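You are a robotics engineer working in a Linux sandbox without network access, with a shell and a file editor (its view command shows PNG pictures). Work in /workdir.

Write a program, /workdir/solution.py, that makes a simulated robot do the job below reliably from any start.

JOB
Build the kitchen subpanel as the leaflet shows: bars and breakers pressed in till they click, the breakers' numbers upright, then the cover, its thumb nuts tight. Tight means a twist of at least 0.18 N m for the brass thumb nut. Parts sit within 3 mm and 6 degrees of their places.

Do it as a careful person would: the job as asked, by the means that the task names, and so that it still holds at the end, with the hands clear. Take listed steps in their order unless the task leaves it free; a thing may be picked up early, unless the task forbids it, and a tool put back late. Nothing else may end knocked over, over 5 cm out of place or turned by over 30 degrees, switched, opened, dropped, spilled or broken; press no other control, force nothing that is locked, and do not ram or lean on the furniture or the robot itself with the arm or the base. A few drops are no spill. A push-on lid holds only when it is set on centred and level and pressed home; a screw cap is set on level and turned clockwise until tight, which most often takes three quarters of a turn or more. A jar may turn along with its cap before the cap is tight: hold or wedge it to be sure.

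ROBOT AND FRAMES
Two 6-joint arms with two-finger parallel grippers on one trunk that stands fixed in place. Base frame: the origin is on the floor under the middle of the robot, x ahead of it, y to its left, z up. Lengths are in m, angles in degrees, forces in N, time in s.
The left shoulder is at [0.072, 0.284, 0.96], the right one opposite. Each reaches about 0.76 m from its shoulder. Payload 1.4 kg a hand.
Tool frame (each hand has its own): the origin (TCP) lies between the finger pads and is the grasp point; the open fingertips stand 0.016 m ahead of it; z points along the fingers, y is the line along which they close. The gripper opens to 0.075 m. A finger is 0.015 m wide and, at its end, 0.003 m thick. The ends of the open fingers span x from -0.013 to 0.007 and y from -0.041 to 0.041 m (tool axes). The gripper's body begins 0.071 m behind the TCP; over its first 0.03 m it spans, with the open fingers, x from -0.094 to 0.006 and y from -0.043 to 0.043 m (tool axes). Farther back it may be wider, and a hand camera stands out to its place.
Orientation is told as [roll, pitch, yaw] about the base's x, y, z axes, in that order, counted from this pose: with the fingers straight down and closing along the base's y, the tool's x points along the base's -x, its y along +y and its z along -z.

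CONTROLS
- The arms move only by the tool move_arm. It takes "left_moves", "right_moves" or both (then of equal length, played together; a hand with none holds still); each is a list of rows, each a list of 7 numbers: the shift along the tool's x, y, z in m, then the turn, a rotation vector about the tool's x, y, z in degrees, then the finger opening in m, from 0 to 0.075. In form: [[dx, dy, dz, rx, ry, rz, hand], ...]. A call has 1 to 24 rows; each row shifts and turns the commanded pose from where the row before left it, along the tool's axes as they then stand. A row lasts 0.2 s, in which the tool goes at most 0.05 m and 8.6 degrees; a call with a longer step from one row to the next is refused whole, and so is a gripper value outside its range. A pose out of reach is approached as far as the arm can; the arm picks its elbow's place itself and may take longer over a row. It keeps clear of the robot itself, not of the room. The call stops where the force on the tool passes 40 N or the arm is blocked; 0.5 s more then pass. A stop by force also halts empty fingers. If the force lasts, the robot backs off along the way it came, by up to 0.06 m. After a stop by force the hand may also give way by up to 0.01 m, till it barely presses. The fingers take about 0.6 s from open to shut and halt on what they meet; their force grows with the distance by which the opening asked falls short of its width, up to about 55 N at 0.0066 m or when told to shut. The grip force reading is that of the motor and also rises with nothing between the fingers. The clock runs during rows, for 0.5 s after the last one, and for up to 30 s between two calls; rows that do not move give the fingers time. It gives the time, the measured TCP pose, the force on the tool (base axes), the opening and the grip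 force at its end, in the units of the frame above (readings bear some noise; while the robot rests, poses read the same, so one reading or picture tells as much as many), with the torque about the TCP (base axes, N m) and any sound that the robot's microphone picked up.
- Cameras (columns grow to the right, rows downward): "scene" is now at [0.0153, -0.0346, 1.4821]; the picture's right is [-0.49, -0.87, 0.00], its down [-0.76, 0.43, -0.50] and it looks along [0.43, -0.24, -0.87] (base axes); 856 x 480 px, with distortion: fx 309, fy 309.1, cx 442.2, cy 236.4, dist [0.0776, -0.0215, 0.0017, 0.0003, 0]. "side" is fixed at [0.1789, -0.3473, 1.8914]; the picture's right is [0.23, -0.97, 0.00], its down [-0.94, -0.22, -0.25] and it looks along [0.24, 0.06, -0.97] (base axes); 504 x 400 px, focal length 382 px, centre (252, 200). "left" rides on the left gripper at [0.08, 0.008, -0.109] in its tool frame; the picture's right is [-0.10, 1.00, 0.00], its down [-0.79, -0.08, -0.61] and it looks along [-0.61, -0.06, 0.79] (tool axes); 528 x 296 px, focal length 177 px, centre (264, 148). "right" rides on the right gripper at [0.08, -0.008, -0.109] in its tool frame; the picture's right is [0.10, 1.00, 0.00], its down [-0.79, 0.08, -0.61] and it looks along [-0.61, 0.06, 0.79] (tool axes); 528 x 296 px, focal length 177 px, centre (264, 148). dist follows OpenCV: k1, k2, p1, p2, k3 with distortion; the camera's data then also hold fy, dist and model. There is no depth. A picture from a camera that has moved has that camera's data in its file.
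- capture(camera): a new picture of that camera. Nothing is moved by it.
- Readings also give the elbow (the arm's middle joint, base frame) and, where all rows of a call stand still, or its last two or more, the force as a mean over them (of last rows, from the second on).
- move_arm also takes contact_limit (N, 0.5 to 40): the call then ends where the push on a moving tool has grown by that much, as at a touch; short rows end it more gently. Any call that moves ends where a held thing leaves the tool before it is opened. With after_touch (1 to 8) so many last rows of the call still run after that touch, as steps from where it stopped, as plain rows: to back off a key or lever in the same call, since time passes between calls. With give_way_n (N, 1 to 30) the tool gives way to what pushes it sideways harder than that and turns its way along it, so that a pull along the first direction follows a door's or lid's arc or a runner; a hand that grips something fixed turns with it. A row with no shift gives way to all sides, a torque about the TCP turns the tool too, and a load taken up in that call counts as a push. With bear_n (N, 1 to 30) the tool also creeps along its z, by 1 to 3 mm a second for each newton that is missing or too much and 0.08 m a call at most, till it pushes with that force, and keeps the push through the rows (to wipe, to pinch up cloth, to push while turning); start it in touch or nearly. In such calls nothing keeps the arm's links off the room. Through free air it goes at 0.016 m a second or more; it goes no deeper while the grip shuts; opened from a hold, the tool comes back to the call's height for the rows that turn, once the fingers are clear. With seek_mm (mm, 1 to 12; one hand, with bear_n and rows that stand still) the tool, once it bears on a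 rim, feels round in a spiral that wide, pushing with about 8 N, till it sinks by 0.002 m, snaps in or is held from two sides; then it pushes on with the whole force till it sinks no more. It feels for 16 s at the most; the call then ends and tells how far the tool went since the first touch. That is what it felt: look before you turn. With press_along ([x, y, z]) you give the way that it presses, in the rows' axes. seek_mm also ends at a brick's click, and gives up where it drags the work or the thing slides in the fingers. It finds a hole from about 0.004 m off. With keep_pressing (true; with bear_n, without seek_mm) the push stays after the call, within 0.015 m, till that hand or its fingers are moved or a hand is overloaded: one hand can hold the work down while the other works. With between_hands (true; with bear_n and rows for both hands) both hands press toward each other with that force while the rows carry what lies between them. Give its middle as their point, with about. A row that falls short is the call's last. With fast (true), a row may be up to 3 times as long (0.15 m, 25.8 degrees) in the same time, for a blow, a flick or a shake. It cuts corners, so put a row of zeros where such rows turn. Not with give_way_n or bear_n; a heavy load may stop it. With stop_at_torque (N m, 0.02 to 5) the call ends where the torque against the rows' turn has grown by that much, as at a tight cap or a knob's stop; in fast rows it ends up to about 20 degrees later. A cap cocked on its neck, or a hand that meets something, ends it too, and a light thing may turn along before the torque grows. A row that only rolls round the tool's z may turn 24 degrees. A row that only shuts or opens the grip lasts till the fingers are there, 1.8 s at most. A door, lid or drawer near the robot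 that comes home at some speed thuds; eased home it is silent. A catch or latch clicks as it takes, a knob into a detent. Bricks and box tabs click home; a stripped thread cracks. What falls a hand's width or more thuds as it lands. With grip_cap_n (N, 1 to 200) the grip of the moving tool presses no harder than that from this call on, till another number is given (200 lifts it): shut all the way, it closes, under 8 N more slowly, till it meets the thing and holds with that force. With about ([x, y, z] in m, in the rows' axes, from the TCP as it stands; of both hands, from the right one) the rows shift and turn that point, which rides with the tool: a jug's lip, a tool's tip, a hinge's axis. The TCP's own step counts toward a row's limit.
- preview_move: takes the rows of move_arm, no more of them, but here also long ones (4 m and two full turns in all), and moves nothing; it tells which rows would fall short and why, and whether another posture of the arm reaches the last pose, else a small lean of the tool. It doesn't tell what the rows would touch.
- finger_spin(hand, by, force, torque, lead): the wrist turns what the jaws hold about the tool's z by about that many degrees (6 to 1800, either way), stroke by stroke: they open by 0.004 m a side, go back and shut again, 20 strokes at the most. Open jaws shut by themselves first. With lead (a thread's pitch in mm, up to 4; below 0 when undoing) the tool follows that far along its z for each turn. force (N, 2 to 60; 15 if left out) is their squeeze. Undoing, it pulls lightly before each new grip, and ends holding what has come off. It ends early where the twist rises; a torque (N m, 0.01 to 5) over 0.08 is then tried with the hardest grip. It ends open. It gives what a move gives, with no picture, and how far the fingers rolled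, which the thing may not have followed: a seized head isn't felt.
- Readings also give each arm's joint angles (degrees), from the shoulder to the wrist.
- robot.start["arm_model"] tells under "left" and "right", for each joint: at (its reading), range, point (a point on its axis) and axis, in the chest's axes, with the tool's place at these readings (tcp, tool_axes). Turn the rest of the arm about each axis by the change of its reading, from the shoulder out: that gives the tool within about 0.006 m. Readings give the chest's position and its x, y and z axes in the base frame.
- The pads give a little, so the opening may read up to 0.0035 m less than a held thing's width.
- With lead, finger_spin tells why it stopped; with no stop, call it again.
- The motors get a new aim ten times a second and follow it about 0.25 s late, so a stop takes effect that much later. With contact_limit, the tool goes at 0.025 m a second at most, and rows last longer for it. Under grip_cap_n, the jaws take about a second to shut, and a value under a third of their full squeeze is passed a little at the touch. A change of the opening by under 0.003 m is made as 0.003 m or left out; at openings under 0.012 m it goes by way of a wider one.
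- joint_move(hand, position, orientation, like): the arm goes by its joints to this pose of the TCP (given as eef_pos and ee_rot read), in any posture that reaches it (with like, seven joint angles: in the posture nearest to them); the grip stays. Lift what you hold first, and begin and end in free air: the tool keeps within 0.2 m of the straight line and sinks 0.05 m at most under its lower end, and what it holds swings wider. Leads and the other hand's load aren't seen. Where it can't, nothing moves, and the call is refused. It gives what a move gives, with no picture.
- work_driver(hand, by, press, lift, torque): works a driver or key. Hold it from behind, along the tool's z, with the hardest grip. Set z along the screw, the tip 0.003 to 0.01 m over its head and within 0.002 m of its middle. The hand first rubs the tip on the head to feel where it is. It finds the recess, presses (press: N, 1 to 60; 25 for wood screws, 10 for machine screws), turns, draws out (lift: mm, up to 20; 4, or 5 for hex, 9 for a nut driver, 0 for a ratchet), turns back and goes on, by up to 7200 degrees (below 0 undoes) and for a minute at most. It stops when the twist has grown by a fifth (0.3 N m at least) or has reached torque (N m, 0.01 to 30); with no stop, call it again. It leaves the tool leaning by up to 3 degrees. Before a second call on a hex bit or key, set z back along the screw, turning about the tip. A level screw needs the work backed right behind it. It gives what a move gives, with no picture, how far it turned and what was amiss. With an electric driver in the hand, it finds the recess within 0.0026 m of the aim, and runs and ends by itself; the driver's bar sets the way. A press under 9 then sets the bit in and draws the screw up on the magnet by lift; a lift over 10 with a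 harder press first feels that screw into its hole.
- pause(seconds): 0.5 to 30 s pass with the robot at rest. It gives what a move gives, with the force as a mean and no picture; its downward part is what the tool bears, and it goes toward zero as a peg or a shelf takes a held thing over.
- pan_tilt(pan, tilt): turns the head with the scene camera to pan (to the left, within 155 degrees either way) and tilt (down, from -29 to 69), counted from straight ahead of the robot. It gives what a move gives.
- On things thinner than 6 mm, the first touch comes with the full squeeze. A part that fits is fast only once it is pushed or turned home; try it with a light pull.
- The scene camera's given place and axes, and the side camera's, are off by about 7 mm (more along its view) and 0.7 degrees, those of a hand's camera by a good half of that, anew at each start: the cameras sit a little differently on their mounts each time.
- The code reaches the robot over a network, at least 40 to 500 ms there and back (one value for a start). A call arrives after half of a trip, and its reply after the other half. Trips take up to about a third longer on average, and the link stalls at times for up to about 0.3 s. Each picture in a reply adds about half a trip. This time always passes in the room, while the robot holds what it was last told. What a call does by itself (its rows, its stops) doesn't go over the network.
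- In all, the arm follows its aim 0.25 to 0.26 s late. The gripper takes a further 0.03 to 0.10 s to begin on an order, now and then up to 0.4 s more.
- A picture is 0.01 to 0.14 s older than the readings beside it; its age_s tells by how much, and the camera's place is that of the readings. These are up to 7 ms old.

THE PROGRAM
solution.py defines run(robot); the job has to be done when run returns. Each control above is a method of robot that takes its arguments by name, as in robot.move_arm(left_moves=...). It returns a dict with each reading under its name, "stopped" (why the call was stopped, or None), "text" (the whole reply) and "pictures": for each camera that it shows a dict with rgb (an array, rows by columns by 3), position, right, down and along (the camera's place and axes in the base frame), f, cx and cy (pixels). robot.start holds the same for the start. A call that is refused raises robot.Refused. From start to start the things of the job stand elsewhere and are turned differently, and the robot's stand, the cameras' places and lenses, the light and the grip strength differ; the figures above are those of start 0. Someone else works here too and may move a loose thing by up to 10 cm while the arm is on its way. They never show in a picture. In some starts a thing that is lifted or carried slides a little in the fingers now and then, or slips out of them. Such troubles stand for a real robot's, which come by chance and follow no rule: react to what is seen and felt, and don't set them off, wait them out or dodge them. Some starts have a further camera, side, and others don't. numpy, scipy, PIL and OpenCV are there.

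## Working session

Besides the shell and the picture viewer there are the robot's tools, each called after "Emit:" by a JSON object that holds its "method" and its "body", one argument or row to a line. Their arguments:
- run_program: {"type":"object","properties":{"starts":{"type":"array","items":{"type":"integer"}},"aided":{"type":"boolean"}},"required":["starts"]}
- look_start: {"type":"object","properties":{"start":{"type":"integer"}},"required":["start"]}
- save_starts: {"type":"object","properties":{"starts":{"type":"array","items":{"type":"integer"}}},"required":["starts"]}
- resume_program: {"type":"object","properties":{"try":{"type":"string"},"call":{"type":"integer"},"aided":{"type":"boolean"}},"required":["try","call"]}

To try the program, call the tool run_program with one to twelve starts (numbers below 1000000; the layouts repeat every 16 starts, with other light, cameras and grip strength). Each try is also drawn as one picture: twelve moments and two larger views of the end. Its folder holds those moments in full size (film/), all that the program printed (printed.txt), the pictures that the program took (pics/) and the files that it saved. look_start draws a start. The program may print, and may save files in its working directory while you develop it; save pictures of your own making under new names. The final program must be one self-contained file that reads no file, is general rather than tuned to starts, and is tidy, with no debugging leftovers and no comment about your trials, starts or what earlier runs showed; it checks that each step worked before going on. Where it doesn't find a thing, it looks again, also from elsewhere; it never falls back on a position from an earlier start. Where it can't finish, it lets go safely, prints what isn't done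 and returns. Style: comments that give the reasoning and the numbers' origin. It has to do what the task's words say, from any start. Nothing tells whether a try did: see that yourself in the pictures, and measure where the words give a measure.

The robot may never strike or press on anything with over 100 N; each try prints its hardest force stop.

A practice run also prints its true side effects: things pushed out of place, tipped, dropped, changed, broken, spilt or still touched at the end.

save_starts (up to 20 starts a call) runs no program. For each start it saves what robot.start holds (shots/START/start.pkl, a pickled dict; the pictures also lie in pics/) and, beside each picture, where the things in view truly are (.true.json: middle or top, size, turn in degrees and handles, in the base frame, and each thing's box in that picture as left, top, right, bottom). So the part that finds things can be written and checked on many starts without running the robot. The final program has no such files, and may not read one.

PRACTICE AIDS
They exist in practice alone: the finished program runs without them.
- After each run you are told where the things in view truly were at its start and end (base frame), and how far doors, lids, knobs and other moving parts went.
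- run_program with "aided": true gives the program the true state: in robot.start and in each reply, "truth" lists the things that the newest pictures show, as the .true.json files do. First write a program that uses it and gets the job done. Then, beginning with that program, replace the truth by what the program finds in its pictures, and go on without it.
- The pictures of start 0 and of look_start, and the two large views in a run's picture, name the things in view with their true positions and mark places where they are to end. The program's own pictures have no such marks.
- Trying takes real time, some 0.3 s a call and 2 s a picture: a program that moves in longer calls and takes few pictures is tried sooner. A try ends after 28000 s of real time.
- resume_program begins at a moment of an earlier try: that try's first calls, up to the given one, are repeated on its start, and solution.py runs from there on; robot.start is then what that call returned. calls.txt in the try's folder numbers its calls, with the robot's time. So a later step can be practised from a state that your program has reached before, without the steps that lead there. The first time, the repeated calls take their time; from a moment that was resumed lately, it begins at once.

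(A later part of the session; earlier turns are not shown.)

```bash
cd /workdir && for r in runs/044*; do echo $r $(grep saved $r/notes.txt | head -1 | awk '{print $NF}') $(grep saved $r/notes.txt | tail -1 | cut -d' ' -f1,2,5-); done; free -m; cat /sys/fs/cgroup/memory.max 2>/dev/null; nproc; cat sol_main.py; cat src/plan.py | sed -n 1,358p
```

```text
runs/044_start105 318 349 t921 cpu 210 rss 606
runs/044_start110 320 604 t1365 cpu 94 rss 320
runs/044_start67 319 757 t1617 cpu 288 rss 324
runs/044_start72 294 642 t1338 cpu 290 rss 568
runs/044_start73 317 396 t954 cpu 246 rss 559
runs/044_start75 291 702 t1486 cpu 359 rss 587
runs/044_start78 299 632 t1556 cpu 105 rss 299
runs/044_start83 309 286 t816 cpu 295 rss 555
runs/044_start88 319 46 t110 bar cpu 40 rss 319
runs/044_start89 316 437 t1068 cpu 228 rss 577
runs/044_start91 292 618 t1459 cpu 305 rss 608
runs/044_start94 299 713 t1600 cpu 234 rss 299
               total        used        free      shared  buff/cache   available
Mem:            3984         375        2910          13         938        3609
Swap:              0           0           0
2
import sys,os,pickle,traceback
os.environ['OPENBLAS_NUM_THREADS']='1'
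sys.path[:0]=['/workdir/src','/workdir']
from work import *
from tap import Tap
import json
def run(robot):
    cv2.setNumThreads(1)
    cfg=json.load(open('/workdir/cfg.json'))
    D.robot=robot=Tap(robot);robot.limit=cfg.get('minutes',999)*60
    try:
        if robot.start['t']>0: C=restore(robot,*cfg['resume'])
        else:
            C=Cell(robot);begin(C)
            note('missing',[t.name for t in C.things if t.T is None])
        bad=0;todo=list(next((v for x,y,v in cfg.get('special',[]) if np.hypot(C.box[0,3]-x,C.box[1,3]-y)<.022),cfg['seats']))
        for _ in range(24):
            left=[k for k in todo if any(np.allclose(S,C.box@LEAFLET[k][1]) for _,S in open_seats(C))]
            if not left or left[0]==12 and bad: break
            k=left[0];name,S=LEAFLET[k]
            if not install(C,name,C.box@S):
                note(k,name,'FAILED',loud=True);bad+=1;todo.remove(k)
                if C.held: stand_down(C)
                if bad>=cfg.get('stop',1) or k==12: break
        stand_down(C);note('end',bad,'latched',C.robot.latched,loud=True)
    except TimeoutError: note('TIME',loud=True)
    except Exception: note(traceback.format_exc()[-600:],loud=True)
    save(C,'end')
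from search import *

# Setting a thing down, the hand swings in by this much over its last 12 mm.
SWING = 0.004


def lookout(T):
    """Where the tool waits before it goes to the grasp T: its camera high enough to see the thing's foot from 30 degrees up."""
    height = np.clip(BENCH + 0.095 - T[..., 2, 3] - T[..., 2, :3] @ (EYE - (0, 0, 0.03)), 0.025, 0.085)
    return pose(np.multiply.outer(height, (0, 0, 1))) @ back(T, 0.03)


def squint(tools, solids):
    """A cost for a poor view while a part is fitted: from under 45 degrees up, errors along the line of sight hardly show."""
    rise = np.arcsin(tools[:, 2, :3] @ (EYE - PAD) / np.linalg.norm(EYE - PAD))
    return (np.maximum(rad(45) - rise, 0) / rad(12)) ** 2 + 12 * blind(up(tools, 0.01), up(tools, 0.01), solids[1:])


def blind(views, tools, solids):
    """Whether something stands between the camera, with the tool at each of the views, and the pads' place at the tool poses."""
    sight = np.linspace(apply(views, EYE[None])[:, 0], apply(tools, PAD[None])[:, 0], 24, axis=1)[:, 1:-2]
    return clearance(sight, np.full(sight.shape[1], 0.003), solids, 0.001) < 0


def crowding(gap):
    """A cost for little room: none from 5 mm on, and no go under 1 mm, the arm's usual error."""
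    return np.where(gap > 0.001, 3 * np.maximum(1 - gap / 0.005, 0) ** 2, np.inf)


def room_at(kind, poses, solids):
    """The gap between the solids and a part at each of these poses, all of one way to rest."""
    points = kind.footprint(kind.rest(poses[0]))
    return clearance(apply(poses, points), np.zeros(len(points)), solids[1:])


def stops_for(cell, thing, without=(), avoid=()):
    """Poses on the bench in which a thing may be put down, well apart and near enough to an arm, and a toll for each.

    avoid: points, each with the distance to keep from it."""
    kind, solids = thing.kind, cell.solids(thing, *without)
    grid = lattice((BENCH_FRONT + 0.06, -0.56, 0.012), (0.1, 0.44, 0.012), 0.012)[::2]
    P = apply(cell.box, grid)
    hulls = [([(np.min([b[0] for b in blocks], 0), np.max([b[1] for b in blocks], 0))], T) for blocks, T in solids[1:]]
    room = clearance(P[:, None], np.zeros(1), hulls, 0.2) - np.sort(kind.size)[1] / 2
    reach = np.min([np.linalg.norm(P[:, :2] - base[:2], axis=1) for base in BASE.values()], 0)
    score = np.where((room > 0.004) & (reach < 0.56), np.minimum(room, 0.07) - 0.02 * np.abs(grid[:, 1]), -np.inf)
    for point, radius in avoid:
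        score[np.linalg.norm(P - point, axis=1) < radius] = -np.inf
    spots = foremost(pose(P * (1, 1, 0) + (0, 0, BENCH)), score, 18, 0.06).reshape(-1, 1, 4, 4)
    stops = [(spots @ pose(R=rot(2, rad(np.arange(0, 360, 30)))) @ T).reshape(-1, 4, 4) for T in kind.rests]
    gaps = np.concatenate([room_at(kind, poses, solids) if len(poses) else [] for poses in stops])
    tolls = 0.6 * (1 - gaps / 0.03) + np.repeat(kind.fees, len(stops[0]))
    return np.concatenate(stops)[gaps > 0.007], tolls[gaps > 0.007]


def tightness(arms, tools, widths, solids, spare=0.0):
    """For each arm, the cost of the little room that it has at these grasps and on its way from them, with so much to spare."""
    openings = np.minimum(widths + 0.008, 0.075)
    gap = np.minimum(hand_gap(tools, openings, solids[1:]), hand_gap(lookout(tools), openings, solids) - 0.004) - spare
    gap = np.minimum(gap, hand_gap(tools, openings, solids[:1]) + 0.002)
    # Shut on the thing, the fingers must not pinch a neighbour that stands in line with it.
    gap = np.minimum(gap, hand_gap(tools, widths - 0.006, solids[1:]) + 0.003)
    return [crowding(np.minimum(gap, clearance(link_balls(arm, arm.solve(tools)[0]), np.full(5, 0.04), solids)))
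            + 0.2 * strain(*arm.solve(lookout(tools))) + 3 * blind(lookout(tools), tools, solids[1:]) for arm in arms]


def plan(cell, thing, goals, fees, entry=None, allowed=None, without=()):
    """The cheapest way to bring a thing to one of the goal poses, with stops on the bench to take it anew.

    entry: the move back from a goal to where a part that is fitted comes from. allowed: by arm, goal and grasp, which will do.
    Returns the cost and the steps, each (arm, grasp number, pose to take it at, pose to leave it at)."""
    kind, solids = thing.kind, cell.solids(thing, *without)
    stops, tolls = stops_for(cell, thing, without)
    starts = thing.T @ kind.turns
    poses, first, last = np.concatenate([starts, stops, goals]), len(starts), len(starts) + len(stops)
    usable = kind.clear[kind.rest(poses)]
    usable[:first] = True
    if entry is not None or allowed is not None:
        usable[last:] = kind.final if allowed is None else allowed.any(0)
    cost, (p, g) = np.full((2,) + usable.shape, np.inf, np.float32), np.nonzero(usable)
    for a, arm in enumerate(cell.arms):
        tools = poses[p] @ kind.tools[g]
        cost[a, p, g] = strain(*arm.solve(tools)) + (kind.risks + thing.mishaps)[g] / 2 + 0.3 * (1 + tools[:, 2, 2])
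        if entry is not None:
            fit = p >= last
            cost[a, p[fit], g[fit]] += strain(*arm.solve(entry @ tools[fit]), 0.5) / 2
    if allowed is not None:
        cost[:, last:][~allowed] = np.inf

    def check(p):
        """Adds what takes long to work out, and so is worked out only for poses that a plan wants."""
        g = np.nonzero(np.isfinite(cost[:, p]).any(0))[0]
        if len(g):
            tools = poses[p] @ kind.tools[g]
            cost[:, p, g] += tightness(cell.arms, tools, kind.widths[g], solids, SWING * (first <= p < last))
            if entry is not None and p >= last:
                cost[:, p, g] += squint(tools, solids)

    checked = set()
    while True:
        # What it costs from each pose on, by going back from the goals; each pick costs 1.5.
        togo = [np.r_[np.full(last, np.inf), fees].astype(np.float32)]
        for _ in range(4):
            held = (cost + togo[-1][:, None]).min(1, keepdims=True)
            togo.append(np.r_[((cost + held).min((0, 2)) + 1.5)[:last] + np.r_[np.zeros(first), tolls], fees].astype(np.float32))
        p, steps = togo[-1][:first].argmin(), []
        total, wanted = togo[-1][p], {p}
        if not np.isfinite(total):
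            return total, None
        while p < last:
            ahead = cost + togo[-2 - len(steps)][:, None]
            a, g = np.unravel_index((cost[:, p] + ahead.min(1)).argmin(), cost[:, p].shape)
            order = np.argsort(ahead[a, :, g])[:6]
            steps.append((cell.arms[a], g, poses[p], poses[order[0]]))
            p = order[0]
            wanted |= {p} if p in checked else set(order)
        if wanted <= checked:
            return total, steps
        for p in (wanted | set(range(first)) | set(range(last, len(poses))[:24])) - checked:
            check(p)
            checked.add(p)


def detour(cell, arm, goal):
    """Postures by way of which the held thing gets to the joint angles goal over a side wall of the box, not over its front.

    The bench ends 0.15 m before the box, so what falls on the front wall tumbles to the floor."""
    start, middle, balls = arm.joints(), apply(inv(cell.grasp), cell.held.kind.middle), cell.balls(arm)
    a, b = (apply(inv(cell.box) @ arm.place(joints), middle) for joints in (start, goal))
    if (a[0] < -0.1) == (b[0] < -0.1) or abs(a[1] + (b[1] - a[1]) * (-0.1 - a[0]) / (b[0] - a[0])) > 0.19:
        return []
    for y in sorted((0.215, -0.215), key=lambda y: abs(y - a[1]) + abs(y - b[1])):
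        vias = []
        for share, x in zip((0.3, 0.7), (-0.165, -0.02)[::1 if a[0] < b[0] else -1]):
            place, joints = apply(cell.box, (x, y, 0)), start + share * (goal - start)
            joints[0] = np.arctan2(*(place - BASE[arm.hand])[1::-1])
            tools = pose(place - apply(arm.place(joints), middle) + np.outer(np.arange(0.04, 0.2, 0.01), (0, 0, 1))) @ arm.place(joints)
            joints, spare = arm.solve(tools)
            vias += list(joints[(strain(joints, spare) < 2) & (clearance(apply(tools, balls[:, :3]), balls[:, 3], cell.solids()) > 0.025)][:1])
        if len(vias) == 2:
            return vias
    return []


def drag_hand(cell, points, solids):
    """The cost, the arm, the poses of its shut gripper and the point of that which best follow these points on top of a thing."""
    yaws, leans, rolls = rad(np.mgrid[-45:46:15, 0:71:7, -110:111:22].reshape(3, -1))
    options = []
    for arm in cell.arms:
        R = rot(2, np.arctan2(*(points.mean(0) - BASE[arm.hand])[1::-1]) + yaws) @ rot(1, -leans) @ rot(2, rolls) @ DOWN
        low = FINGERS[((R @ FINGERS[:, :3].T)[:, 2] - FINGERS[:, 3]).argmin(1)]
        tips = low[:, :3] - low[:, 3:4] * R[:, 2]
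        tools = pose(points[:, None] - (R @ tips[..., None])[..., 0], R)
        cost = strain(*arm.solve(tools)).max(0) + strain(*arm.solve(lookout(tools[0]))) / 4 + leans / 2 + 200 * np.maximum(0.014 - tips[:, 2], 0)
        # With the camera's side down, the fingers touch with a smooth edge.
        cost += 6 * np.maximum(-R[:, 2, 0] - 0.25, 0)
        for some in np.array_split(np.argsort(cost)[:min(np.isfinite(cost).sum(), 240)], 6):
            if len(some):
                costs = cost[some] + crowding(hand_gap(up(tools[:, some], 0.005).reshape(-1, 4, 4), 0.0, solids).reshape(-1, len(some)).min(0))
                k = some[costs.argmin()]
                options.append((costs.min(), arm, tools[:, k], tips[k]))
                if costs.min() <= cost[some[-1]]:
                    break
    return min(options, key=lambda option: option[0], default=(np.inf,))


def pulls(kind, T, solids):
    """What straight pulls with a fingertip on top can do to a part that rests at T: (pose after, start, end) for each.

    The part follows the finger like a trailer. How fast it swings round was measured on a breaker."""
    rest = kind.rests[kind.rest(T)]
    half, middle = np.abs(rest[:3, :3]) @ kind.size / 2, apply(rest, kind.middle)
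    flat, starts = np.array([(0, 0, 0), (1, 0, 0), (-1, 0, 0), (0, 1, 0), (0, -1, 0)]) * 0.0055, []
    lo, hi = np.sort(apply(rest, [b[:2] for b in kind.blocks]), 1).transpose(1, 0, 2)
    for spot in (middle + half * 0.7 * np.mgrid[-1:2, -1:2, 0:1].reshape(3, -1).T) * (1, 1, 0):
        tops = [(hi[:, 2] * ((lo <= p) & (p <= hi))[:, :2].all(1)).max() for p in spot + flat]
        if np.ptp(tops) < 0.001 < tops[0]:
            starts.append(apply(T @ inv(rest), spot + (0, 0, tops[0])))
    angles = rad(np.arange(0, 360, 30))
    steps = np.tile(0.015 * np.c_[np.cos(angles), np.sin(angles), 0 * angles], (len(starts), 1))
    starts = np.repeat(np.reshape(starts, (-1, 3)), len(angles), 0)
    poses, ends, found = np.tile(T, (len(starts), 1, 1)), starts, []
    least = min(room_at(kind, T[None], solids)[0] - 0.0005, 0.005)
    for k in range(12):
        if len(poses):
            lever = (ends - apply(poses, kind.centre[None])[:, 0]) * (1, 1, 0)
            turn = np.cross(lever, steps)[:, 2] / (1.2 * half[:2] @ half[:2] + (lever ** 2).sum(1))
            poses, ends = pose(ends + steps, rot(2, turn)) @ pose(-ends) @ poses, ends + steps
            free = (room_at(kind, poses, solids) > least) & (apply(inv(solids[0][1]), ends)[:, 0] > BENCH_FRONT + 0.05)
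            poses, starts, ends, steps = poses[free], starts[free], ends[free], steps[free]
            # A pull of one step would be lost in the arm's give.
            found += zip(poses, starts, ends) if k else []
    return found


def effort(cell, thing, T, solids):
    """The cost of the easiest grasp on a thing that rests at T."""
    kind = thing.kind
    g = kind.clear[kind.rest(T)]
    tools = (T @ kind.turns[::len(kind.turns) // 8 + 1, None] @ kind.tools[g]).reshape(-1, 4, 4)
    widths, risks = (np.resize(v[g], len(tools)) for v in (kind.widths, kind.risks + thing.mishaps))
    costs = np.array([strain(*arm.solve(tools)) + risks for arm in cell.arms])
    some = np.nonzero(costs.min(0) < 4)[0]
    return (costs[:, some] + tightness(cell.arms, tools[some], widths[some], solids)).min() if len(some) else np.inf


def plan_pull(cell, thing, without, most):
    """The first of up to three pulls that bring a thing to where it is easy to take, if they cost less than most."""
    kind, solids, rng = thing.kind, cell.solids(thing, *without), np.random.default_rng(int(cell.arm.reply["t"]))

    def hand_cost(T, start, end):
        return drag_hand(cell, np.linspace(start, end, 3), solids)[0]

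    parents, seen = [(0.0, thing.T, None)], set()
    for _ in range(3):
        children = []
        for cost, T, first in parents:
            children += [(cost + 1 + 6 * np.linalg.norm(pull[2] - pull[1]), first or pull, pull) for pull in pulls(kind, T, solids)]
        fresh, best = [], (most, None)
        for cost, first, pull in sorted(children, key=lambda child: child[0]):
            key = tuple((pull[0][:2] / (0.4, 0.4, 0.4, 0.02)).round().ravel())
            if key not in seen and cost < best[0] - 0.5 and len(fresh) < 500:
                seen.add(key), fresh.append((cost, first, pull))
                # The swing is uncertain by some ten degrees.
                middle = apply(pull[0], kind.middle)
                for turn in (0, -0.2, 0.2):
                    if cost < best[0]:
                        cost += effort(cell, thing, pose(middle, rot(2, turn)) @ pose(-middle) @ pull[0], solids) / 2
                if cost < best[0]:
                    best = min(best, (cost + hand_cost(*pull) / 2, first), key=lambda option: option[0])
        if best[1] is not None:
            note("pull", thing.name, "%.1f" % best[0], thing.pulled, len(without))  #dev
            return best[1]
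        parents = [(cost + hand_cost(*pull) / 2, pull[0], first) for cost, first, pull in (fresh[k] for k in rng.permutation(len(fresh))[:16])]
        parents = [parent for parent in parents if parent[0] < most - 2]
    return None


def behind(cell, thing):
    """Whether a thing lies on the bench behind the box, or by one of its far corners."""
    x, y, _ = apply(inv(cell.box), thing.middle)
    return thing.resting and x > 0.1 and abs(y) < 0.2


def remoteness(cell, kind, poses):
    """How far a part at each of these poses has yet to be pushed: out from behind the box, off the back edge, and to an arm."""
    middles = apply(poses, kind.middle[None])[:, 0]
    x, y, _ = apply(inv(cell.box), middles).T
    rays = [(middles - base) @ (1, 1j, 0) for base in BASE.values()]
    # A leaning hand takes a long part best where that points at the arm.
    across = np.ptp(kind.size) * poses[:, :3, kind.size.argmax()] @ (1, 1j, 0)
    reach = np.min([np.maximum(np.abs(ray), 0.5) + np.abs((across / ray).imag * ray) for ray in rays], 0)
    return reach + 1.5 * (x > 0.1) * np.maximum(0.23 - np.abs(y), 0) + 2 * np.maximum(x - 0.17, 0)


def shoves(cell, thing):
    """The best straight pushes on a thing with an upright face 2 cm wide. Each is tried out as meant, and 5 mm to either side.

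    Each is (the face's normal, its place every 3 cm of the way, the gain up to there, the loose parts in the way)."""
    kind, rest = thing.kind, thing.kind.rests[thing.kind.rest(thing.T)]
    level, half = thing.T @ inv(rest), (np.abs(rest[:3, :3]) @ kind.size)[:2] / 2
    others = [t for t in cell.things if t.T is not None and not t.home and t not in (thing, cell.held) and t.name != "cover"]
    solids = cell.solids(thing, *others)
    # Places and directions on the bench are complex numbers here, in the thing's frame as it lies.
    grid = lattice((*-half, 0), (*half, 0), 0.005)[::2, :2]
    outward = np.sign(grid) * (np.abs(grid) > half - 1e-6) @ (1, 1j)
    rim, outward = grid[outward != 0] @ (1, 1j), outward[outward != 0]
    angles, slants, sides, errors = np.mgrid[0:360:10, -20:21:20, -30:31:10, -5:6:5].reshape(4, -1)
    normal, way = np.exp(1j * rad([angles, angles + slants]))
    ahead = rim / way[:, None] - 0.001j * sides[:, None]
    face = (np.where(np.abs(ahead.imag) < 0.025, ahead.real, 0).min(1) - 0.012 + 0.001j * sides) * way
    middle, spin, holds, free = 0 * way, 1 + 0 * way, np.ones(len(way), bool), np.ones(len(way), bool)
    least, far = min(room_at(kind, thing.T[None], solids)[0] - 0.001, 0.002), remoteness(cell, kind, thing.T[None])
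    faces, gains, met = [face], [np.zeros(len(way) // 3)], [np.zeros((len(others), len(way)), bool)]
    for _ in range(10):
        for _ in range(6):
            face = face + 0.005 * way
            P = (spin[:, None] * rim + (middle - face)[:, None]) / normal[:, None] - 0.001j * errors[:, None]
            depths = np.where(np.abs(P.imag) < 0.01, np.maximum(-P.real, 0), 0)
            # The deepest point goes with the face, till the face's edge slides off a side that is 45 degrees aslant.
            depth, lever, side = depths.max(1), spin * rim[depths.argmax(1)], spin * outward[depths.argmax(1)] / way
            holds &= (depth == 0) | (np.abs(side) > 1.1) | (side.real < -0.7)
            step = way * depth * holds
            turn = np.exp(1j * (step * lever.conj()).imag / (half @ half + np.abs(lever) ** 2))
            middle, spin = middle + step + lever * (1 - turn), spin * turn
        poses = level @ pose(np.c_[middle.real, middle.imag, 0 * sides], rot(2, np.angle(spin))) @ rest
        free &= room_at(kind, poses, solids) > least
        met.append(met[-1] | np.reshape([room_at(kind, poses, [None, (t.kind.blocks, t.T)]) < 0.008 for t in others], met[0].shape))
        # To take a part out of the way is worth 4 cm.
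        gain = np.where(free, far - remoteness(cell, kind, poses) - 0.04 * met[-1].sum(0), -1)
        faces.append(face), gains.append(gain.reshape(-1, 3).mean(1) - 0.002 * len(faces))
    gains, found = np.array(gains), []
    for k in gains.max(0).reshape(36, -1).argmax(1) + np.arange(36) * (gains.shape[1] // 36):
        count = gains[:, k].argmax() + 1
        points = np.r_[normal[3 * k], np.array(faces)[:count, 3 * k]]
        points = np.c_[points.real, points.imag, np.zeros(count + 1)]
        blocking = [t for t, hit in zip(others, met[count - 1][:, 3 * k:3 * k + 3]) if hit.any()]
        found.append((level[:3, :3] @ points[0], apply(level, points[1:]), gains[:count, k], blocking))
    return sorted((shove for shove in found if shove[2][-1] > 0.02), key=lambda shove: -shove[2][-1])[:10]


def rakings(cell, thing, rake, shove, grasps, arms):
    """Ways to make a push with the broad side of another part, held by one of these grasps, as far as the arm gets.

    Each is (cost, arm, number of the grasp, the rake's poses along the way); the best come first."""
    normal, path, gains, blocking = shove
    solids, corners, found = cell.solids(thing, rake, *blocking), rake.kind.outline, []
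    # The side stays upright, or it would ride up on the thing; about its normal the rake may tilt as it likes.
    facing = rot(2, np.arctan2(normal[1], normal[0])) @ rot(0, rad(np.arange(0, 360, 15)))
    R = (facing[:, None] @ rot(2, rad([0, 180]) - rad(90) * rake.kind.size.argmin())).reshape(-1, 3, 3)
    P = corners @ R.transpose(0, 2, 1)
    low = np.ma.masked_where(np.repeat(P[..., 2:] > P[..., 2:].min(1, keepdims=True) + 0.01, 3, 2), P)
    feet = np.c_[low.mean(1).data[:, :2], P[..., 2].min(1)] + normal * rake.kind.size.min() / 2
    narrow = 2 * np.maximum(1 - (low * np.cross(normal, (0, 0, 1))).sum(2).ptp(1).data / 0.04, 0)
    poses = pose(path[:, None] - feet, R)
    room = clearance(apply(poses.reshape(-1, 4, 4), corners), np.zeros(len(corners)), solids[1:]).reshape(len(path), -1)
    room[0] = np.minimum(room[0], clearance(apply(poses[0], corners), np.zeros(len(corners)), [(thing.kind.blocks, thing.T)]))
    for arm in arms:
        r, g = np.nonzero(((R[:, None] @ grasps[:, :3, 2:3])[..., 2, 0] < -0.25) & (room[0] > 0.004)[:, None])
        cost, best = np.zeros(len(r)), {}
        for k in range(len(path)):
            tools = poses[k, r] @ grasps[g]
            here = strain(*arm.solve(tools)) + crowding(room[k, r] / 2)
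            for some in np.array_split(np.nonzero(here < 6)[0], len(r) // 2000 + 1):
                if len(some):
                    here[some] += crowding(hand_gap(tools[some], 0.025, solids + [(thing.kind.blocks, thing.T)] * (k == 0)) / 2.5)
            keep = np.argsort(np.maximum(cost, here))[:min((here < 6).sum(), 400)]
            r, g, cost = r[keep], g[keep], np.maximum(cost, here)[keep]
            for total, n, m in zip(cost + narrow[r] + 25 * (0.6 - gains[k]), r, g) if gains[k] > 0.02 else ():
                best[m] = min(best.get(m, (np.inf,)), (total, arm, m, poses[:k + 1, n]), key=lambda option: option[0])
            if not len(r):
                break
        found += best.values()
    return sorted(found, key=lambda option: option[0])


def plan_raking(cell, thing):
    """The push that best fetches a thing, the part to make it with, and the steps that bring that there; or None."""
    rakes = [t for t in cell.things if t.T is not None and not t.home and t is not thing and t.name.endswith(("bar", "breaker"))]
    # Of each shape, the one that is easiest to take.
    rakes = {tuple(t.kind.size): t for t in sorted(rakes, key=lambda t: -effort(cell, t, t.T, cell.solids(t)))}.values()
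    choices = []
    for shove in shoves(cell, thing):
        for rake in rakes:
            if rake not in shove[3] and all(25 * (0.6 - shove[2][-1]) < choice[0][0][0] - 1 for choice in choices):
                options = rakings(cell, thing, rake, shove, rake.kind.tools, cell.arms)[:40]
                choices += [(options, shove, rake)] * bool(options)
    best = np.inf, None
    for options, shove, rake in sorted(choices, key=lambda choice: choice[0][0][0])[:4]:
        allowed = np.zeros((2, len(options), len(rake.kind.tools)), bool)
        for k, (_, arm, g, _) in enumerate(options):
            allowed[cell.arms.index(arm), k, g] = True
        goals, fees = np.array([option[3][0] for option in options]), np.array([option[0] for option in options])
        cost, steps = plan(cell, rake, up(goals, 0.003), 3 * fees, None, allowed, shove[3]) if 3 * fees[0] + 2 < best[0] else best
        best = (cost, (shove, rake, steps)) if cost < best[0] else best
    return best[1]
```

```bash
cd /workdir && cat src/colours.py src/cam.py; cat src/tap.py
```

```text
from grips import *


def tints(rgb):
    """Brightness and two tints, as logarithms; the offset keeps the grain of dark pixels down."""
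    return np.log(np.asarray(rgb, np.float32) + 6) @ np.array([[1 / 3, 1, 0], [1 / 3, -1, 1], [1 / 3, 0, -1]], np.float32)


def bench_colour(pixels):
    """The bench's colour among pixels of it and of parts: in any light it is the warmest that covers much."""
    if len(pixels) < 300:
        return COLOURS[0, 0]
    warmth = tints(pixels) @ (0, 1, 1)
    return np.median(pixels[np.abs(warmth - np.percentile(warmth, 75, method="lower")) < 0.13], 0)


def likeness(seen, colour, brightness, grain, fading):
    """How likely these tints are for a colour. Shade and glare change brightness and a tint's strength, but hardly which it is."""
    mean = tints(colour)
    tint = mean * (0, 1, 1)
    spread = np.diag([brightness] + [grain + 0.05 * np.linalg.norm(tint)] * 2) ** 2 + fading ** 2 * np.outer(tint, tint)
    z = (seen - mean) @ np.linalg.cholesky(np.linalg.inv(spread)).astype(np.float32)
    q = 1 / (1 + np.einsum("...k,...k", z, z) / 5)
    return (q * q) * (q * q) / np.float32(np.linalg.det(spread) ** 0.5)


def weigh_colours(cam, bench):
    """Gives the camera its odds: per pixel, for each paint on top and on a side, from -100 (surely not) to 100 (just so)."""
    picture = tints(cv2.GaussianBlur(cam.image, (0, 0), 0.6)) - tints(bench) + tints(COLOURS[0, 0])
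    cam.odds = np.zeros((cam.h, cam.w, 2 * len(PAINTS)), np.int8)
    for seen, odds in zip(np.array_split(picture, 8), np.array_split(cam.odds, 8)):
        likes = np.stack([likeness(seen, *args) for top, side in COLOURS for args in ((top, 0.25, 0.025, 0.2), (side, 0.35, 0.05, 0.25))], -1)
        likes[..., 0] = likeness(seen, COLOURS[0, 0], 0.3, 0.015, 0.08)
        # Brass that mirrors a lamp is too bright for the camera, and pales.
        likes[..., 2 * PAINTS.index("brass")] += likeness(seen, (260, 255, 175), 0.2, 0.05, 0.4)
        # Tin mirrors what is round it: its top comes in any grey, its sides in a paler tint of the bench.
        tin = 2 * PAINTS.index("tin")
        likes[..., tin:tin + 2] += likeness(seen, (118, 115, 113), 0.4, 0.03, 0.2)[..., None]
        likes[..., tin + 1] += likeness(seen, COLOURS[tin // 2, 1], 0.28, 0.012, 0.12)
        # A nut's polished top is as often dark as its side is bright.
        likes[..., -2:] = 0.75 * likes[..., 2 * PAINTS.index("brass"):][..., :2].sum(2, keepdims=True)
        usual = 0.4 * likes[..., :1] + 0.6 * likes.mean(2, keepdims=True)
        odds[:] = 100 * (likes - usual) / (likes + usual)


def cover_up(mask, cam, solids):
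    """Marks the pixels that the solids, given as (blocks, pose), cover."""
    corners = np.indices((2, 2, 2)).reshape(3, -1).T
    for blocks, T in solids:
        for lo, hi, *_ in blocks:
            # Long blocks go in pieces, since the lens bends their outline and a part of them may lie behind the camera.
            cuts = ((hi - lo) / 0.16).astype(int) + 1
            cells = np.indices(cuts).reshape(3, -1).T[:, None] + corners
            Q = apply(inv(cam.T) @ T, lo + cells * (hi - lo) / cuts)
            for uv in cam.pixels(Q[Q[..., 2].max(1) > 0.02]).clip(-8000, 8000):
                cv2.fillConvexPoly(mask, cv2.convexHull((uv * 4).astype(np.int32)), 1, shift=2)
    return mask


def foremost(poses, scores, count, apart):
    """The poses with the highest scores, leaving out those nearer than apart (m) and 30 degrees to a better one."""
    best, scores = [], scores.copy()
    while len(best) < count and np.isfinite(scores.max()):
        best.append(poses[scores.argmax()])
        scores[(np.abs(poses - best[-1])[:, :3] < (0.5, 0.5, 0.5, apart)).all((1, 2))] = -np.inf
    return np.array(best)


class Look:
    """What a shape looks like from each of 218 directions: points spread evenly over its outline, with their paints.

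    The first MARKS of them lie on its telltale paint."""
    MARKS, POINTS = 32, 112

    def __init__(self, shape, paint):
        self.shape, self.paint = shape, PAINTS.index(paint)
        self.middle, self.radius = (shape.low + shape.high) / 2, np.linalg.norm(shape.high - shape.low) / 2
        self.points, self.paints = np.zeros((343, self.POINTS, 3), np.float32), np.zeros((343, self.POINTS), int)
        self.areas, self.normals = np.zeros((343, self.POINTS), np.float32), np.zeros_like(self.points)
        n = np.arange(2500)
        spiral = self.radius * np.sqrt(n / len(n))[:, None] * np.c_[np.cos(2.39996 * n), np.sin(2.39996 * n)]
        for k, cell in enumerate(np.indices((7, 7, 7)).reshape(3, -1).T - 3):
            if np.abs(cell).max() == 3:
                eye = self.middle + cell / np.linalg.norm(cell)
                rays = self.middle + spiral @ scipy.linalg.null_space(cell[None]).T - eye
                dist, paints, normals = shape.cast(eye, rays)
                for marks, span in ((True, slice(self.MARKS)), (False, slice(self.MARKS, None))):
                    hits = np.nonzero(np.isfinite(dist) & ((paints == self.paint) == marks))[0]
                    if len(hits):
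                        some = hits[np.linspace(0, len(hits) - 1, len(self.paints[k, span])).astype(int)]
                        self.points[k, span], self.paints[k, span] = eye + rays[some] * dist[some, None], paints[some]
                        self.normals[k, span] = normals[some]
                        self.areas[k, span] = np.pi * self.radius ** 2 * len(hits) / len(n) / len(some)

    def direction(self, eyes):
        v = eyes - self.middle
        return ((3 * v / np.abs(v).max(-1, keepdims=True)).round().astype(int) + 3) @ (49, 7, 1)

    def score(self, cams, poses):
        """Per pose: how much of the pictures bears it out, less what speaks against it, and how much of it is in view."""
        scores, shown = np.zeros(len(poses)), np.zeros(len(poses))
        for cam in cams:
            T = (inv(cam.T) @ poses).astype(np.float32)
            mid = apply(T, self.middle[None])[:, 0]
            near = np.nonzero((mid[:, 2] > 0.03) & (np.abs(cam.pixels(mid) - cam.c) < cam.c + 20).all(1))[0]
            k = self.direction(inv(T[near])[:, :3, 3])
            Q = apply(T[near], self.points[k])
            u, v = np.moveaxis((cam.pixels(Q) + 0.5).astype(np.int32), -1, 0)
            inside = (u >= 0) & (u < cam.w) & (v >= 0) & (v < cam.h)
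            u, v = u * inside, v * inside
            # Near pictures count for more than far ones, and the telltale paint for three times its area.
            weights = self.areas[k] * inside * (Q[..., 2] < cam.free[v, u]) * (cam.f[0] / np.linalg.norm(mid[near], axis=1))[:, None]
            weights[:, :self.MARKS] *= 3
            side = (self.normals[k] @ poses[near, 2, :3, None].astype(np.float32))[..., 0] < 0.5
            scores[near] += (weights * (cam.odds[v, u, 2 * self.paints[k] + side] / np.float32(100) - cam.explained[v, u])).sum(1)
            shown[near] += weights.sum(1)
        return scores, shown

    def seeds(self, cams, rests, count, rng):
        """Resting poses that put a point of the telltale paint on a pixel that looks like it."""
        masks = [cv2.morphologyEx(((cam.odds[..., 2 * self.paint] / 100 - cam.explained > 0.4) & (cam.free > 0)).astype(np.uint8),
                                  cv2.MORPH_OPEN, np.ones((2, 2))) for cam in cams]
        shares, found = np.sqrt([mask.sum() for mask in masks]), [np.zeros((0, 4, 4))]
        for cam, mask, share in zip(cams, masks, shares):
            if share:
                n = int(count * share / shares.sum()) + 1
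                uv = rng.choice(np.argwhere(mask)[:, ::-1], n)
                T = pose((0, 0, BENCH), rot(2, rng.uniform(-np.pi, np.pi, n))) @ rng.choice(rests, n)
                k = self.direction(self.middle - (cam.rays(uv)[:, None] @ T[:, :3, :3])[:, 0])
                P = apply(T, self.points[k, rng.integers(self.MARKS, size=n)][:, None])[:, 0]
                found.append(pose(cam.on_plane(uv, P[:, 2]) - P) @ T)
        return np.concatenate(found)

    def climb(self, cams, poses, rng, keep=6, normal=(0, 0, 1)):
        """Takes the best few poses that are well apart to the nearest summits, within the plane of this normal (zero: freely).

        Returns poses, scores and agreements."""
        along = np.outer(normal, normal)
        freedom = scipy.linalg.block_diag(np.eye(3) - along, 1.5 / self.radius * (along if along.any() else np.eye(3)))
        best = foremost(poses, self.score(cams, poses)[0], keep, self.radius / 2)
        for step in self.radius * np.array([0.16, 0.12, 0.08, 0.05, 0.03, 0.015]):
            moves = rng.normal(size=(len(best), 40, 6)) * step * (np.arange(40) > 0)[:, None] @ freedom
            mid, turns = apply(best, self.middle[None]), Rotation.from_rotvec(moves[..., 3:].reshape(-1, 3)).as_matrix()
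            tried = pose(mid + moves[..., :3], turns.reshape(-1, 40, 3, 3)) @ pose(-mid) @ best[:, None]
            scores = self.score(cams, tried.reshape(-1, 4, 4))[0].reshape(len(best), -1)
            best = tried[np.arange(len(best)), scores.argmax(1)]
        scores, shown = self.score(cams, best)
        order = np.argsort(-scores)
        return best[order], scores[order], (scores / (shown + 1e-9))[order]


TELLTALE = {"cover": "yellow", "green breaker": "green", "red breaker": "red", "blue breaker": "blue", "white breaker": "white",
            "ground bar": "brass", "neutral bar": "tin", "thumb nut": "nut"}


@functools.cache
def look_of(name):
    return Look(KINDS[name].shape, TELLTALE[name])
from kin import *


class Camera:
    """A new picture from the named camera, with its lens and its pose T (camera to base)."""

    def __init__(self, robot, name):
        picture = robot.capture(camera=name)["pictures"][name]
        self.name, self.rgb = name, picture["rgb"]
        u, _, v = np.linalg.svd(np.c_[picture["right"], picture["down"], picture["along"]])
        self.T = pose(picture["position"], u @ v)
        self.f = np.array([picture["f"], picture.get("fy", picture["f"])], float)
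        self.c = np.array([picture["cx"], picture["cy"]], float) - 0.5
        self.dist = np.array(picture.get("dist", np.zeros(5)), float)
        self.h, self.w = self.rgb.shape[:2]
        self.image = self.rgb.astype(np.float32)
        # Per pixel: whether the robot hides it, to what depth a part may be sought there, and how well known things explain it.
        self.hidden, self.free, self.explained = np.zeros((3, self.h, self.w), np.float32)
        self.bench = self.odds = None

    def pixels(self, Q):
        """Pixels of points given in the camera's own frame."""
        z = np.maximum(Q[..., 2], 1e-3)
        x, y = Q[..., 0] / z, Q[..., 1] / z
        if self.dist.any():
            k1, k2, p1, p2, k3 = self.dist.tolist()
            r2 = np.minimum(x * x + y * y, 3.5)
            g = 1 + r2 * (k1 + r2 * (k2 + r2 * k3))
            x, y = x * g + 2 * p1 * x * y + p2 * (r2 + 2 * x * x), y * g + 2 * p2 * x * y + p1 * (r2 + 2 * y * y)
        return np.stack([x * float(self.f[0]) + float(self.c[0]), y * float(self.f[1]) + float(self.c[1])], -1)

    def project(self, P):
        return self.pixels(apply(inv(self.T), P))

    def rays(self, uv):
        """Directions in the base frame through pixels."""
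        uv = np.asarray(uv, float)
        xy = (uv - self.c) / self.f
        if self.dist.any() and xy.size:
            xy = cv2.undistortPoints(xy.reshape(-1, 1, 2), np.eye(3), self.dist).reshape(uv.shape)
        return np.concatenate([xy, np.ones(uv.shape[:-1] + (1,))], -1) @ self.T[:3, :3].T

    def on_plane(self, uv, z):
        d = self.rays(uv)
        return self.T[:3, 3] + d * ((z - self.T[2, 3]) / np.minimum(d[..., 2], -1e-3))[..., None]
"""Development only: records calls and pictures."""
import pickle,zlib,time
import numpy as np
class Tap:
    def __init__(s,r):
        s.r=r;s.start=r.start;s.Refused=r.Refused;s.last=r.start;s.f=open('log.pk','wb');s.tag='';s.truth=None;s.n=0;s.t0=time.time();s.limit=1e9;s.slim={k:v for k,v in r.start.items() if k not in('pictures','truth')}
    def note(s,**kw):
        pickle.dump(dict(kw,n=s.n),s.f);s.f.flush()
    def __getattr__(s,name):
        def call(**kw):
            if time.time()-s.t0>s.limit: raise TimeoutError('wall limit')
            r=getattr(s.r,name)(**kw);s.n+=1
            if name=='capture':
                s.truth=r.get('truth')
                s.note(call=name,cam=kw['camera'],tag=s.tag,pic=r['pictures'][kw['camera']],truth=r.get('truth'),last=s.slim,heard=r.get('heard'))
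            else:
                s.slim={k:v for k,v in r.items() if k not in('pictures','truth')};s.last=r
                s.note(call=name,tag=s.tag,kw=kw,r=s.slim)
            return r
        return call
```

```bash
cd /workdir && cat mock.py | head -60; (timeout 280 python mock.py 12:15 14 > o1.txt 2>&1 & timeout 280 python mock.py 0:8 2 > o2.txt 2>&1; wait); tail -20 o1.txt | cut -c1-200; tail -20 o2.txt | cut -c1-200
```

```text
"""Kinematic mock: exercises the motion code (no contact, no vision)."""
from tplan import *
import traceback,types
M={k:sys.modules[k] for k in ('arm','cell','search','plan','work','devlog')}
def patch(name,f):
    for m in M.values():
        if hasattr(m,name): setattr(m,name,f)
class Mock:
    class Refused(Exception): pass
    def __init__(s,C):
        s.C=C;s.q={a.hand:a.read.copy() for a in C.arms};s.cmd={h:q.copy() for h,q in s.q.items()};s.w={h:.075 for h in s.q};s.t=0;s.n=0;s.start=s.reply();s.heard=None
    def reply(s):
        r=dict(t=s.t,stopped=None)
        for h in s.q: r.update({'q'+h:s.q[h].copy(),h+'_gripper_width':s.w[h],h+'_ft_force':[0,0,0],h+'_gripper_force':0,h+'_torque':[0,0,0]})
        return r
    def move_arm(s,left_moves=None,right_moves=None,**o):
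        h='left' if left_moves else 'right';rows=left_moves or right_moves;s.n+=1;assert 1<=len(rows)<=24
        T=forward(h,s.cmd[h]);stop=None
        for r in rows:
            assert np.linalg.norm(r[:3])<=.05 and np.linalg.norm(r[3:6])<=8.6 and 0<=r[6]<=.075,r
            T=T@pose(r[:3],expm(rad(np.array(r[3:6]))));s.cmd[h]=inverse(h,T)[0];b=friction(s.q[h]);s.q[h]=np.clip(s.q[h],s.cmd[h]-b,s.cmd[h]+b);s.t+=.2
        w=rows[-1][6]
        if w==0 and s.w[h]>0.03*0 and s.want: w=s.want-.001
        s.w[h]=w;s.t+=.7
        if o.get('stop_at_torque') and np.random.rand()<.2: stop='torque'
        return dict(s.reply(),stopped=stop,heard=s.__dict__.pop('heard',None))
V=os.environ.get('V')
def note_(*a,**k):
    if a[0] in('SETBACK','CRASH','NO MOVE','rake','drag','MEND') or V: print('  ',R.n,*a,flush=True)
patch('note',note_);patch('reading',lambda r,h:r['q'+h])
for n in('snap','save','show'): patch(n,lambda *a,**k:None)
patch('truly',lambda *a:'')
patch('look_closely',lambda *a:True);patch('examine',lambda *a:True);patch('refit_held',lambda *a:1.);patch('claim',lambda *a:None)
patch('judge',lambda cell,arm,cam,t,poses,*a:(np.array(poses),-np.arange(len(poses)),np.ones(len(poses),bool)))
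Arm.picture=lambda s:types.SimpleNamespace(T=s.tool()@s.mount);Cell.locate=lambda *a:None
patch('hand_view',lambda *a:[]);patch('survey',lambda *a:None);patch('nut_height',lambda *a:0.)
def again(cell,arm,t,c):
    T=t.T if t.T is not None else t.lastT;t.T=T
    if not t.resting: t.T=pose((*T[:2,3],BENCH))@t.kind.rests[t.kind.rest(T)]
patch('look_again',again)
Thing.__setattr__=lambda s,k,v:(s.__dict__.__setitem__(k,v),k=='T' and v is not None and s.__dict__.__setitem__('lastT',v))[0]
def wrap(name,pre):
    f=getattr(work,name)
    def g(*a,**k): pre(*a,**k);return f(*a,**k)
    patch(name,g)
wrap('take',lambda c,a,t,g:setattr(R,'want',t.kind.widths[g]));wrap('drag',lambda *a:setattr(R,'want',0));wrap('stroke',lambda *a:setattr(R,'want',.025));wrap('force_home',lambda *a:setattr(R,'heard','snap'))
def lenient(f):
    def g(cell,arm,thing,S):
        try: f(cell,arm,thing,S)
        except Setback as e:
            if "doesn't find" not in str(e) and 'between' not in str(e): raise
            let_go(cell,arm,S)
    return g
for k,(f,g) in list(METHODS.items()): METHODS[k]=lenient(f),(lambda *a:True) if k=='cover' else g
lo,hi=map(int,sys.argv[1].split(':'))
for s in sys.argv[2:]:
    C=load(s);R=Mock(C);R.want=0;C.robot=Listener(R);C.last_locate=(0,0,0,0,0);C.last_judge=(0,0,0);t0=time.time();C.slid=False
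    for t in C.things: t.pressed=t.turned=0
    for a in C.arms: a.robot=C.robot;a.wound=np.zeros(6);a.aim=a.read.copy();a.take(R.start);a.load=0
    for k,(name,S) in enumerate(LEAFLET[:hi]):
14 calls 231 t 344 cpu 9
   356 rake over 11.5 [115 -192] [-115 -36]
   357 rake down 11.5 [115 -192] [-115 -36]
2 calls 469 t 768 cpu 38
```

```bash
cd /workdir && echo '{"seats":[0,1,2,3,4,5,6,7,8,9,10,11,12,13,14,15,16],"stop":2,"minutes":110}' > cfg.json && cp sol_main.py solution.py && rm -rf src_v12 && cp -r src src_v12 && du -sh runs && df -h /workdir | tail -1
```

```text
6.4G	runs
/dev/vda        252G  8.9G   73G  11% /
```

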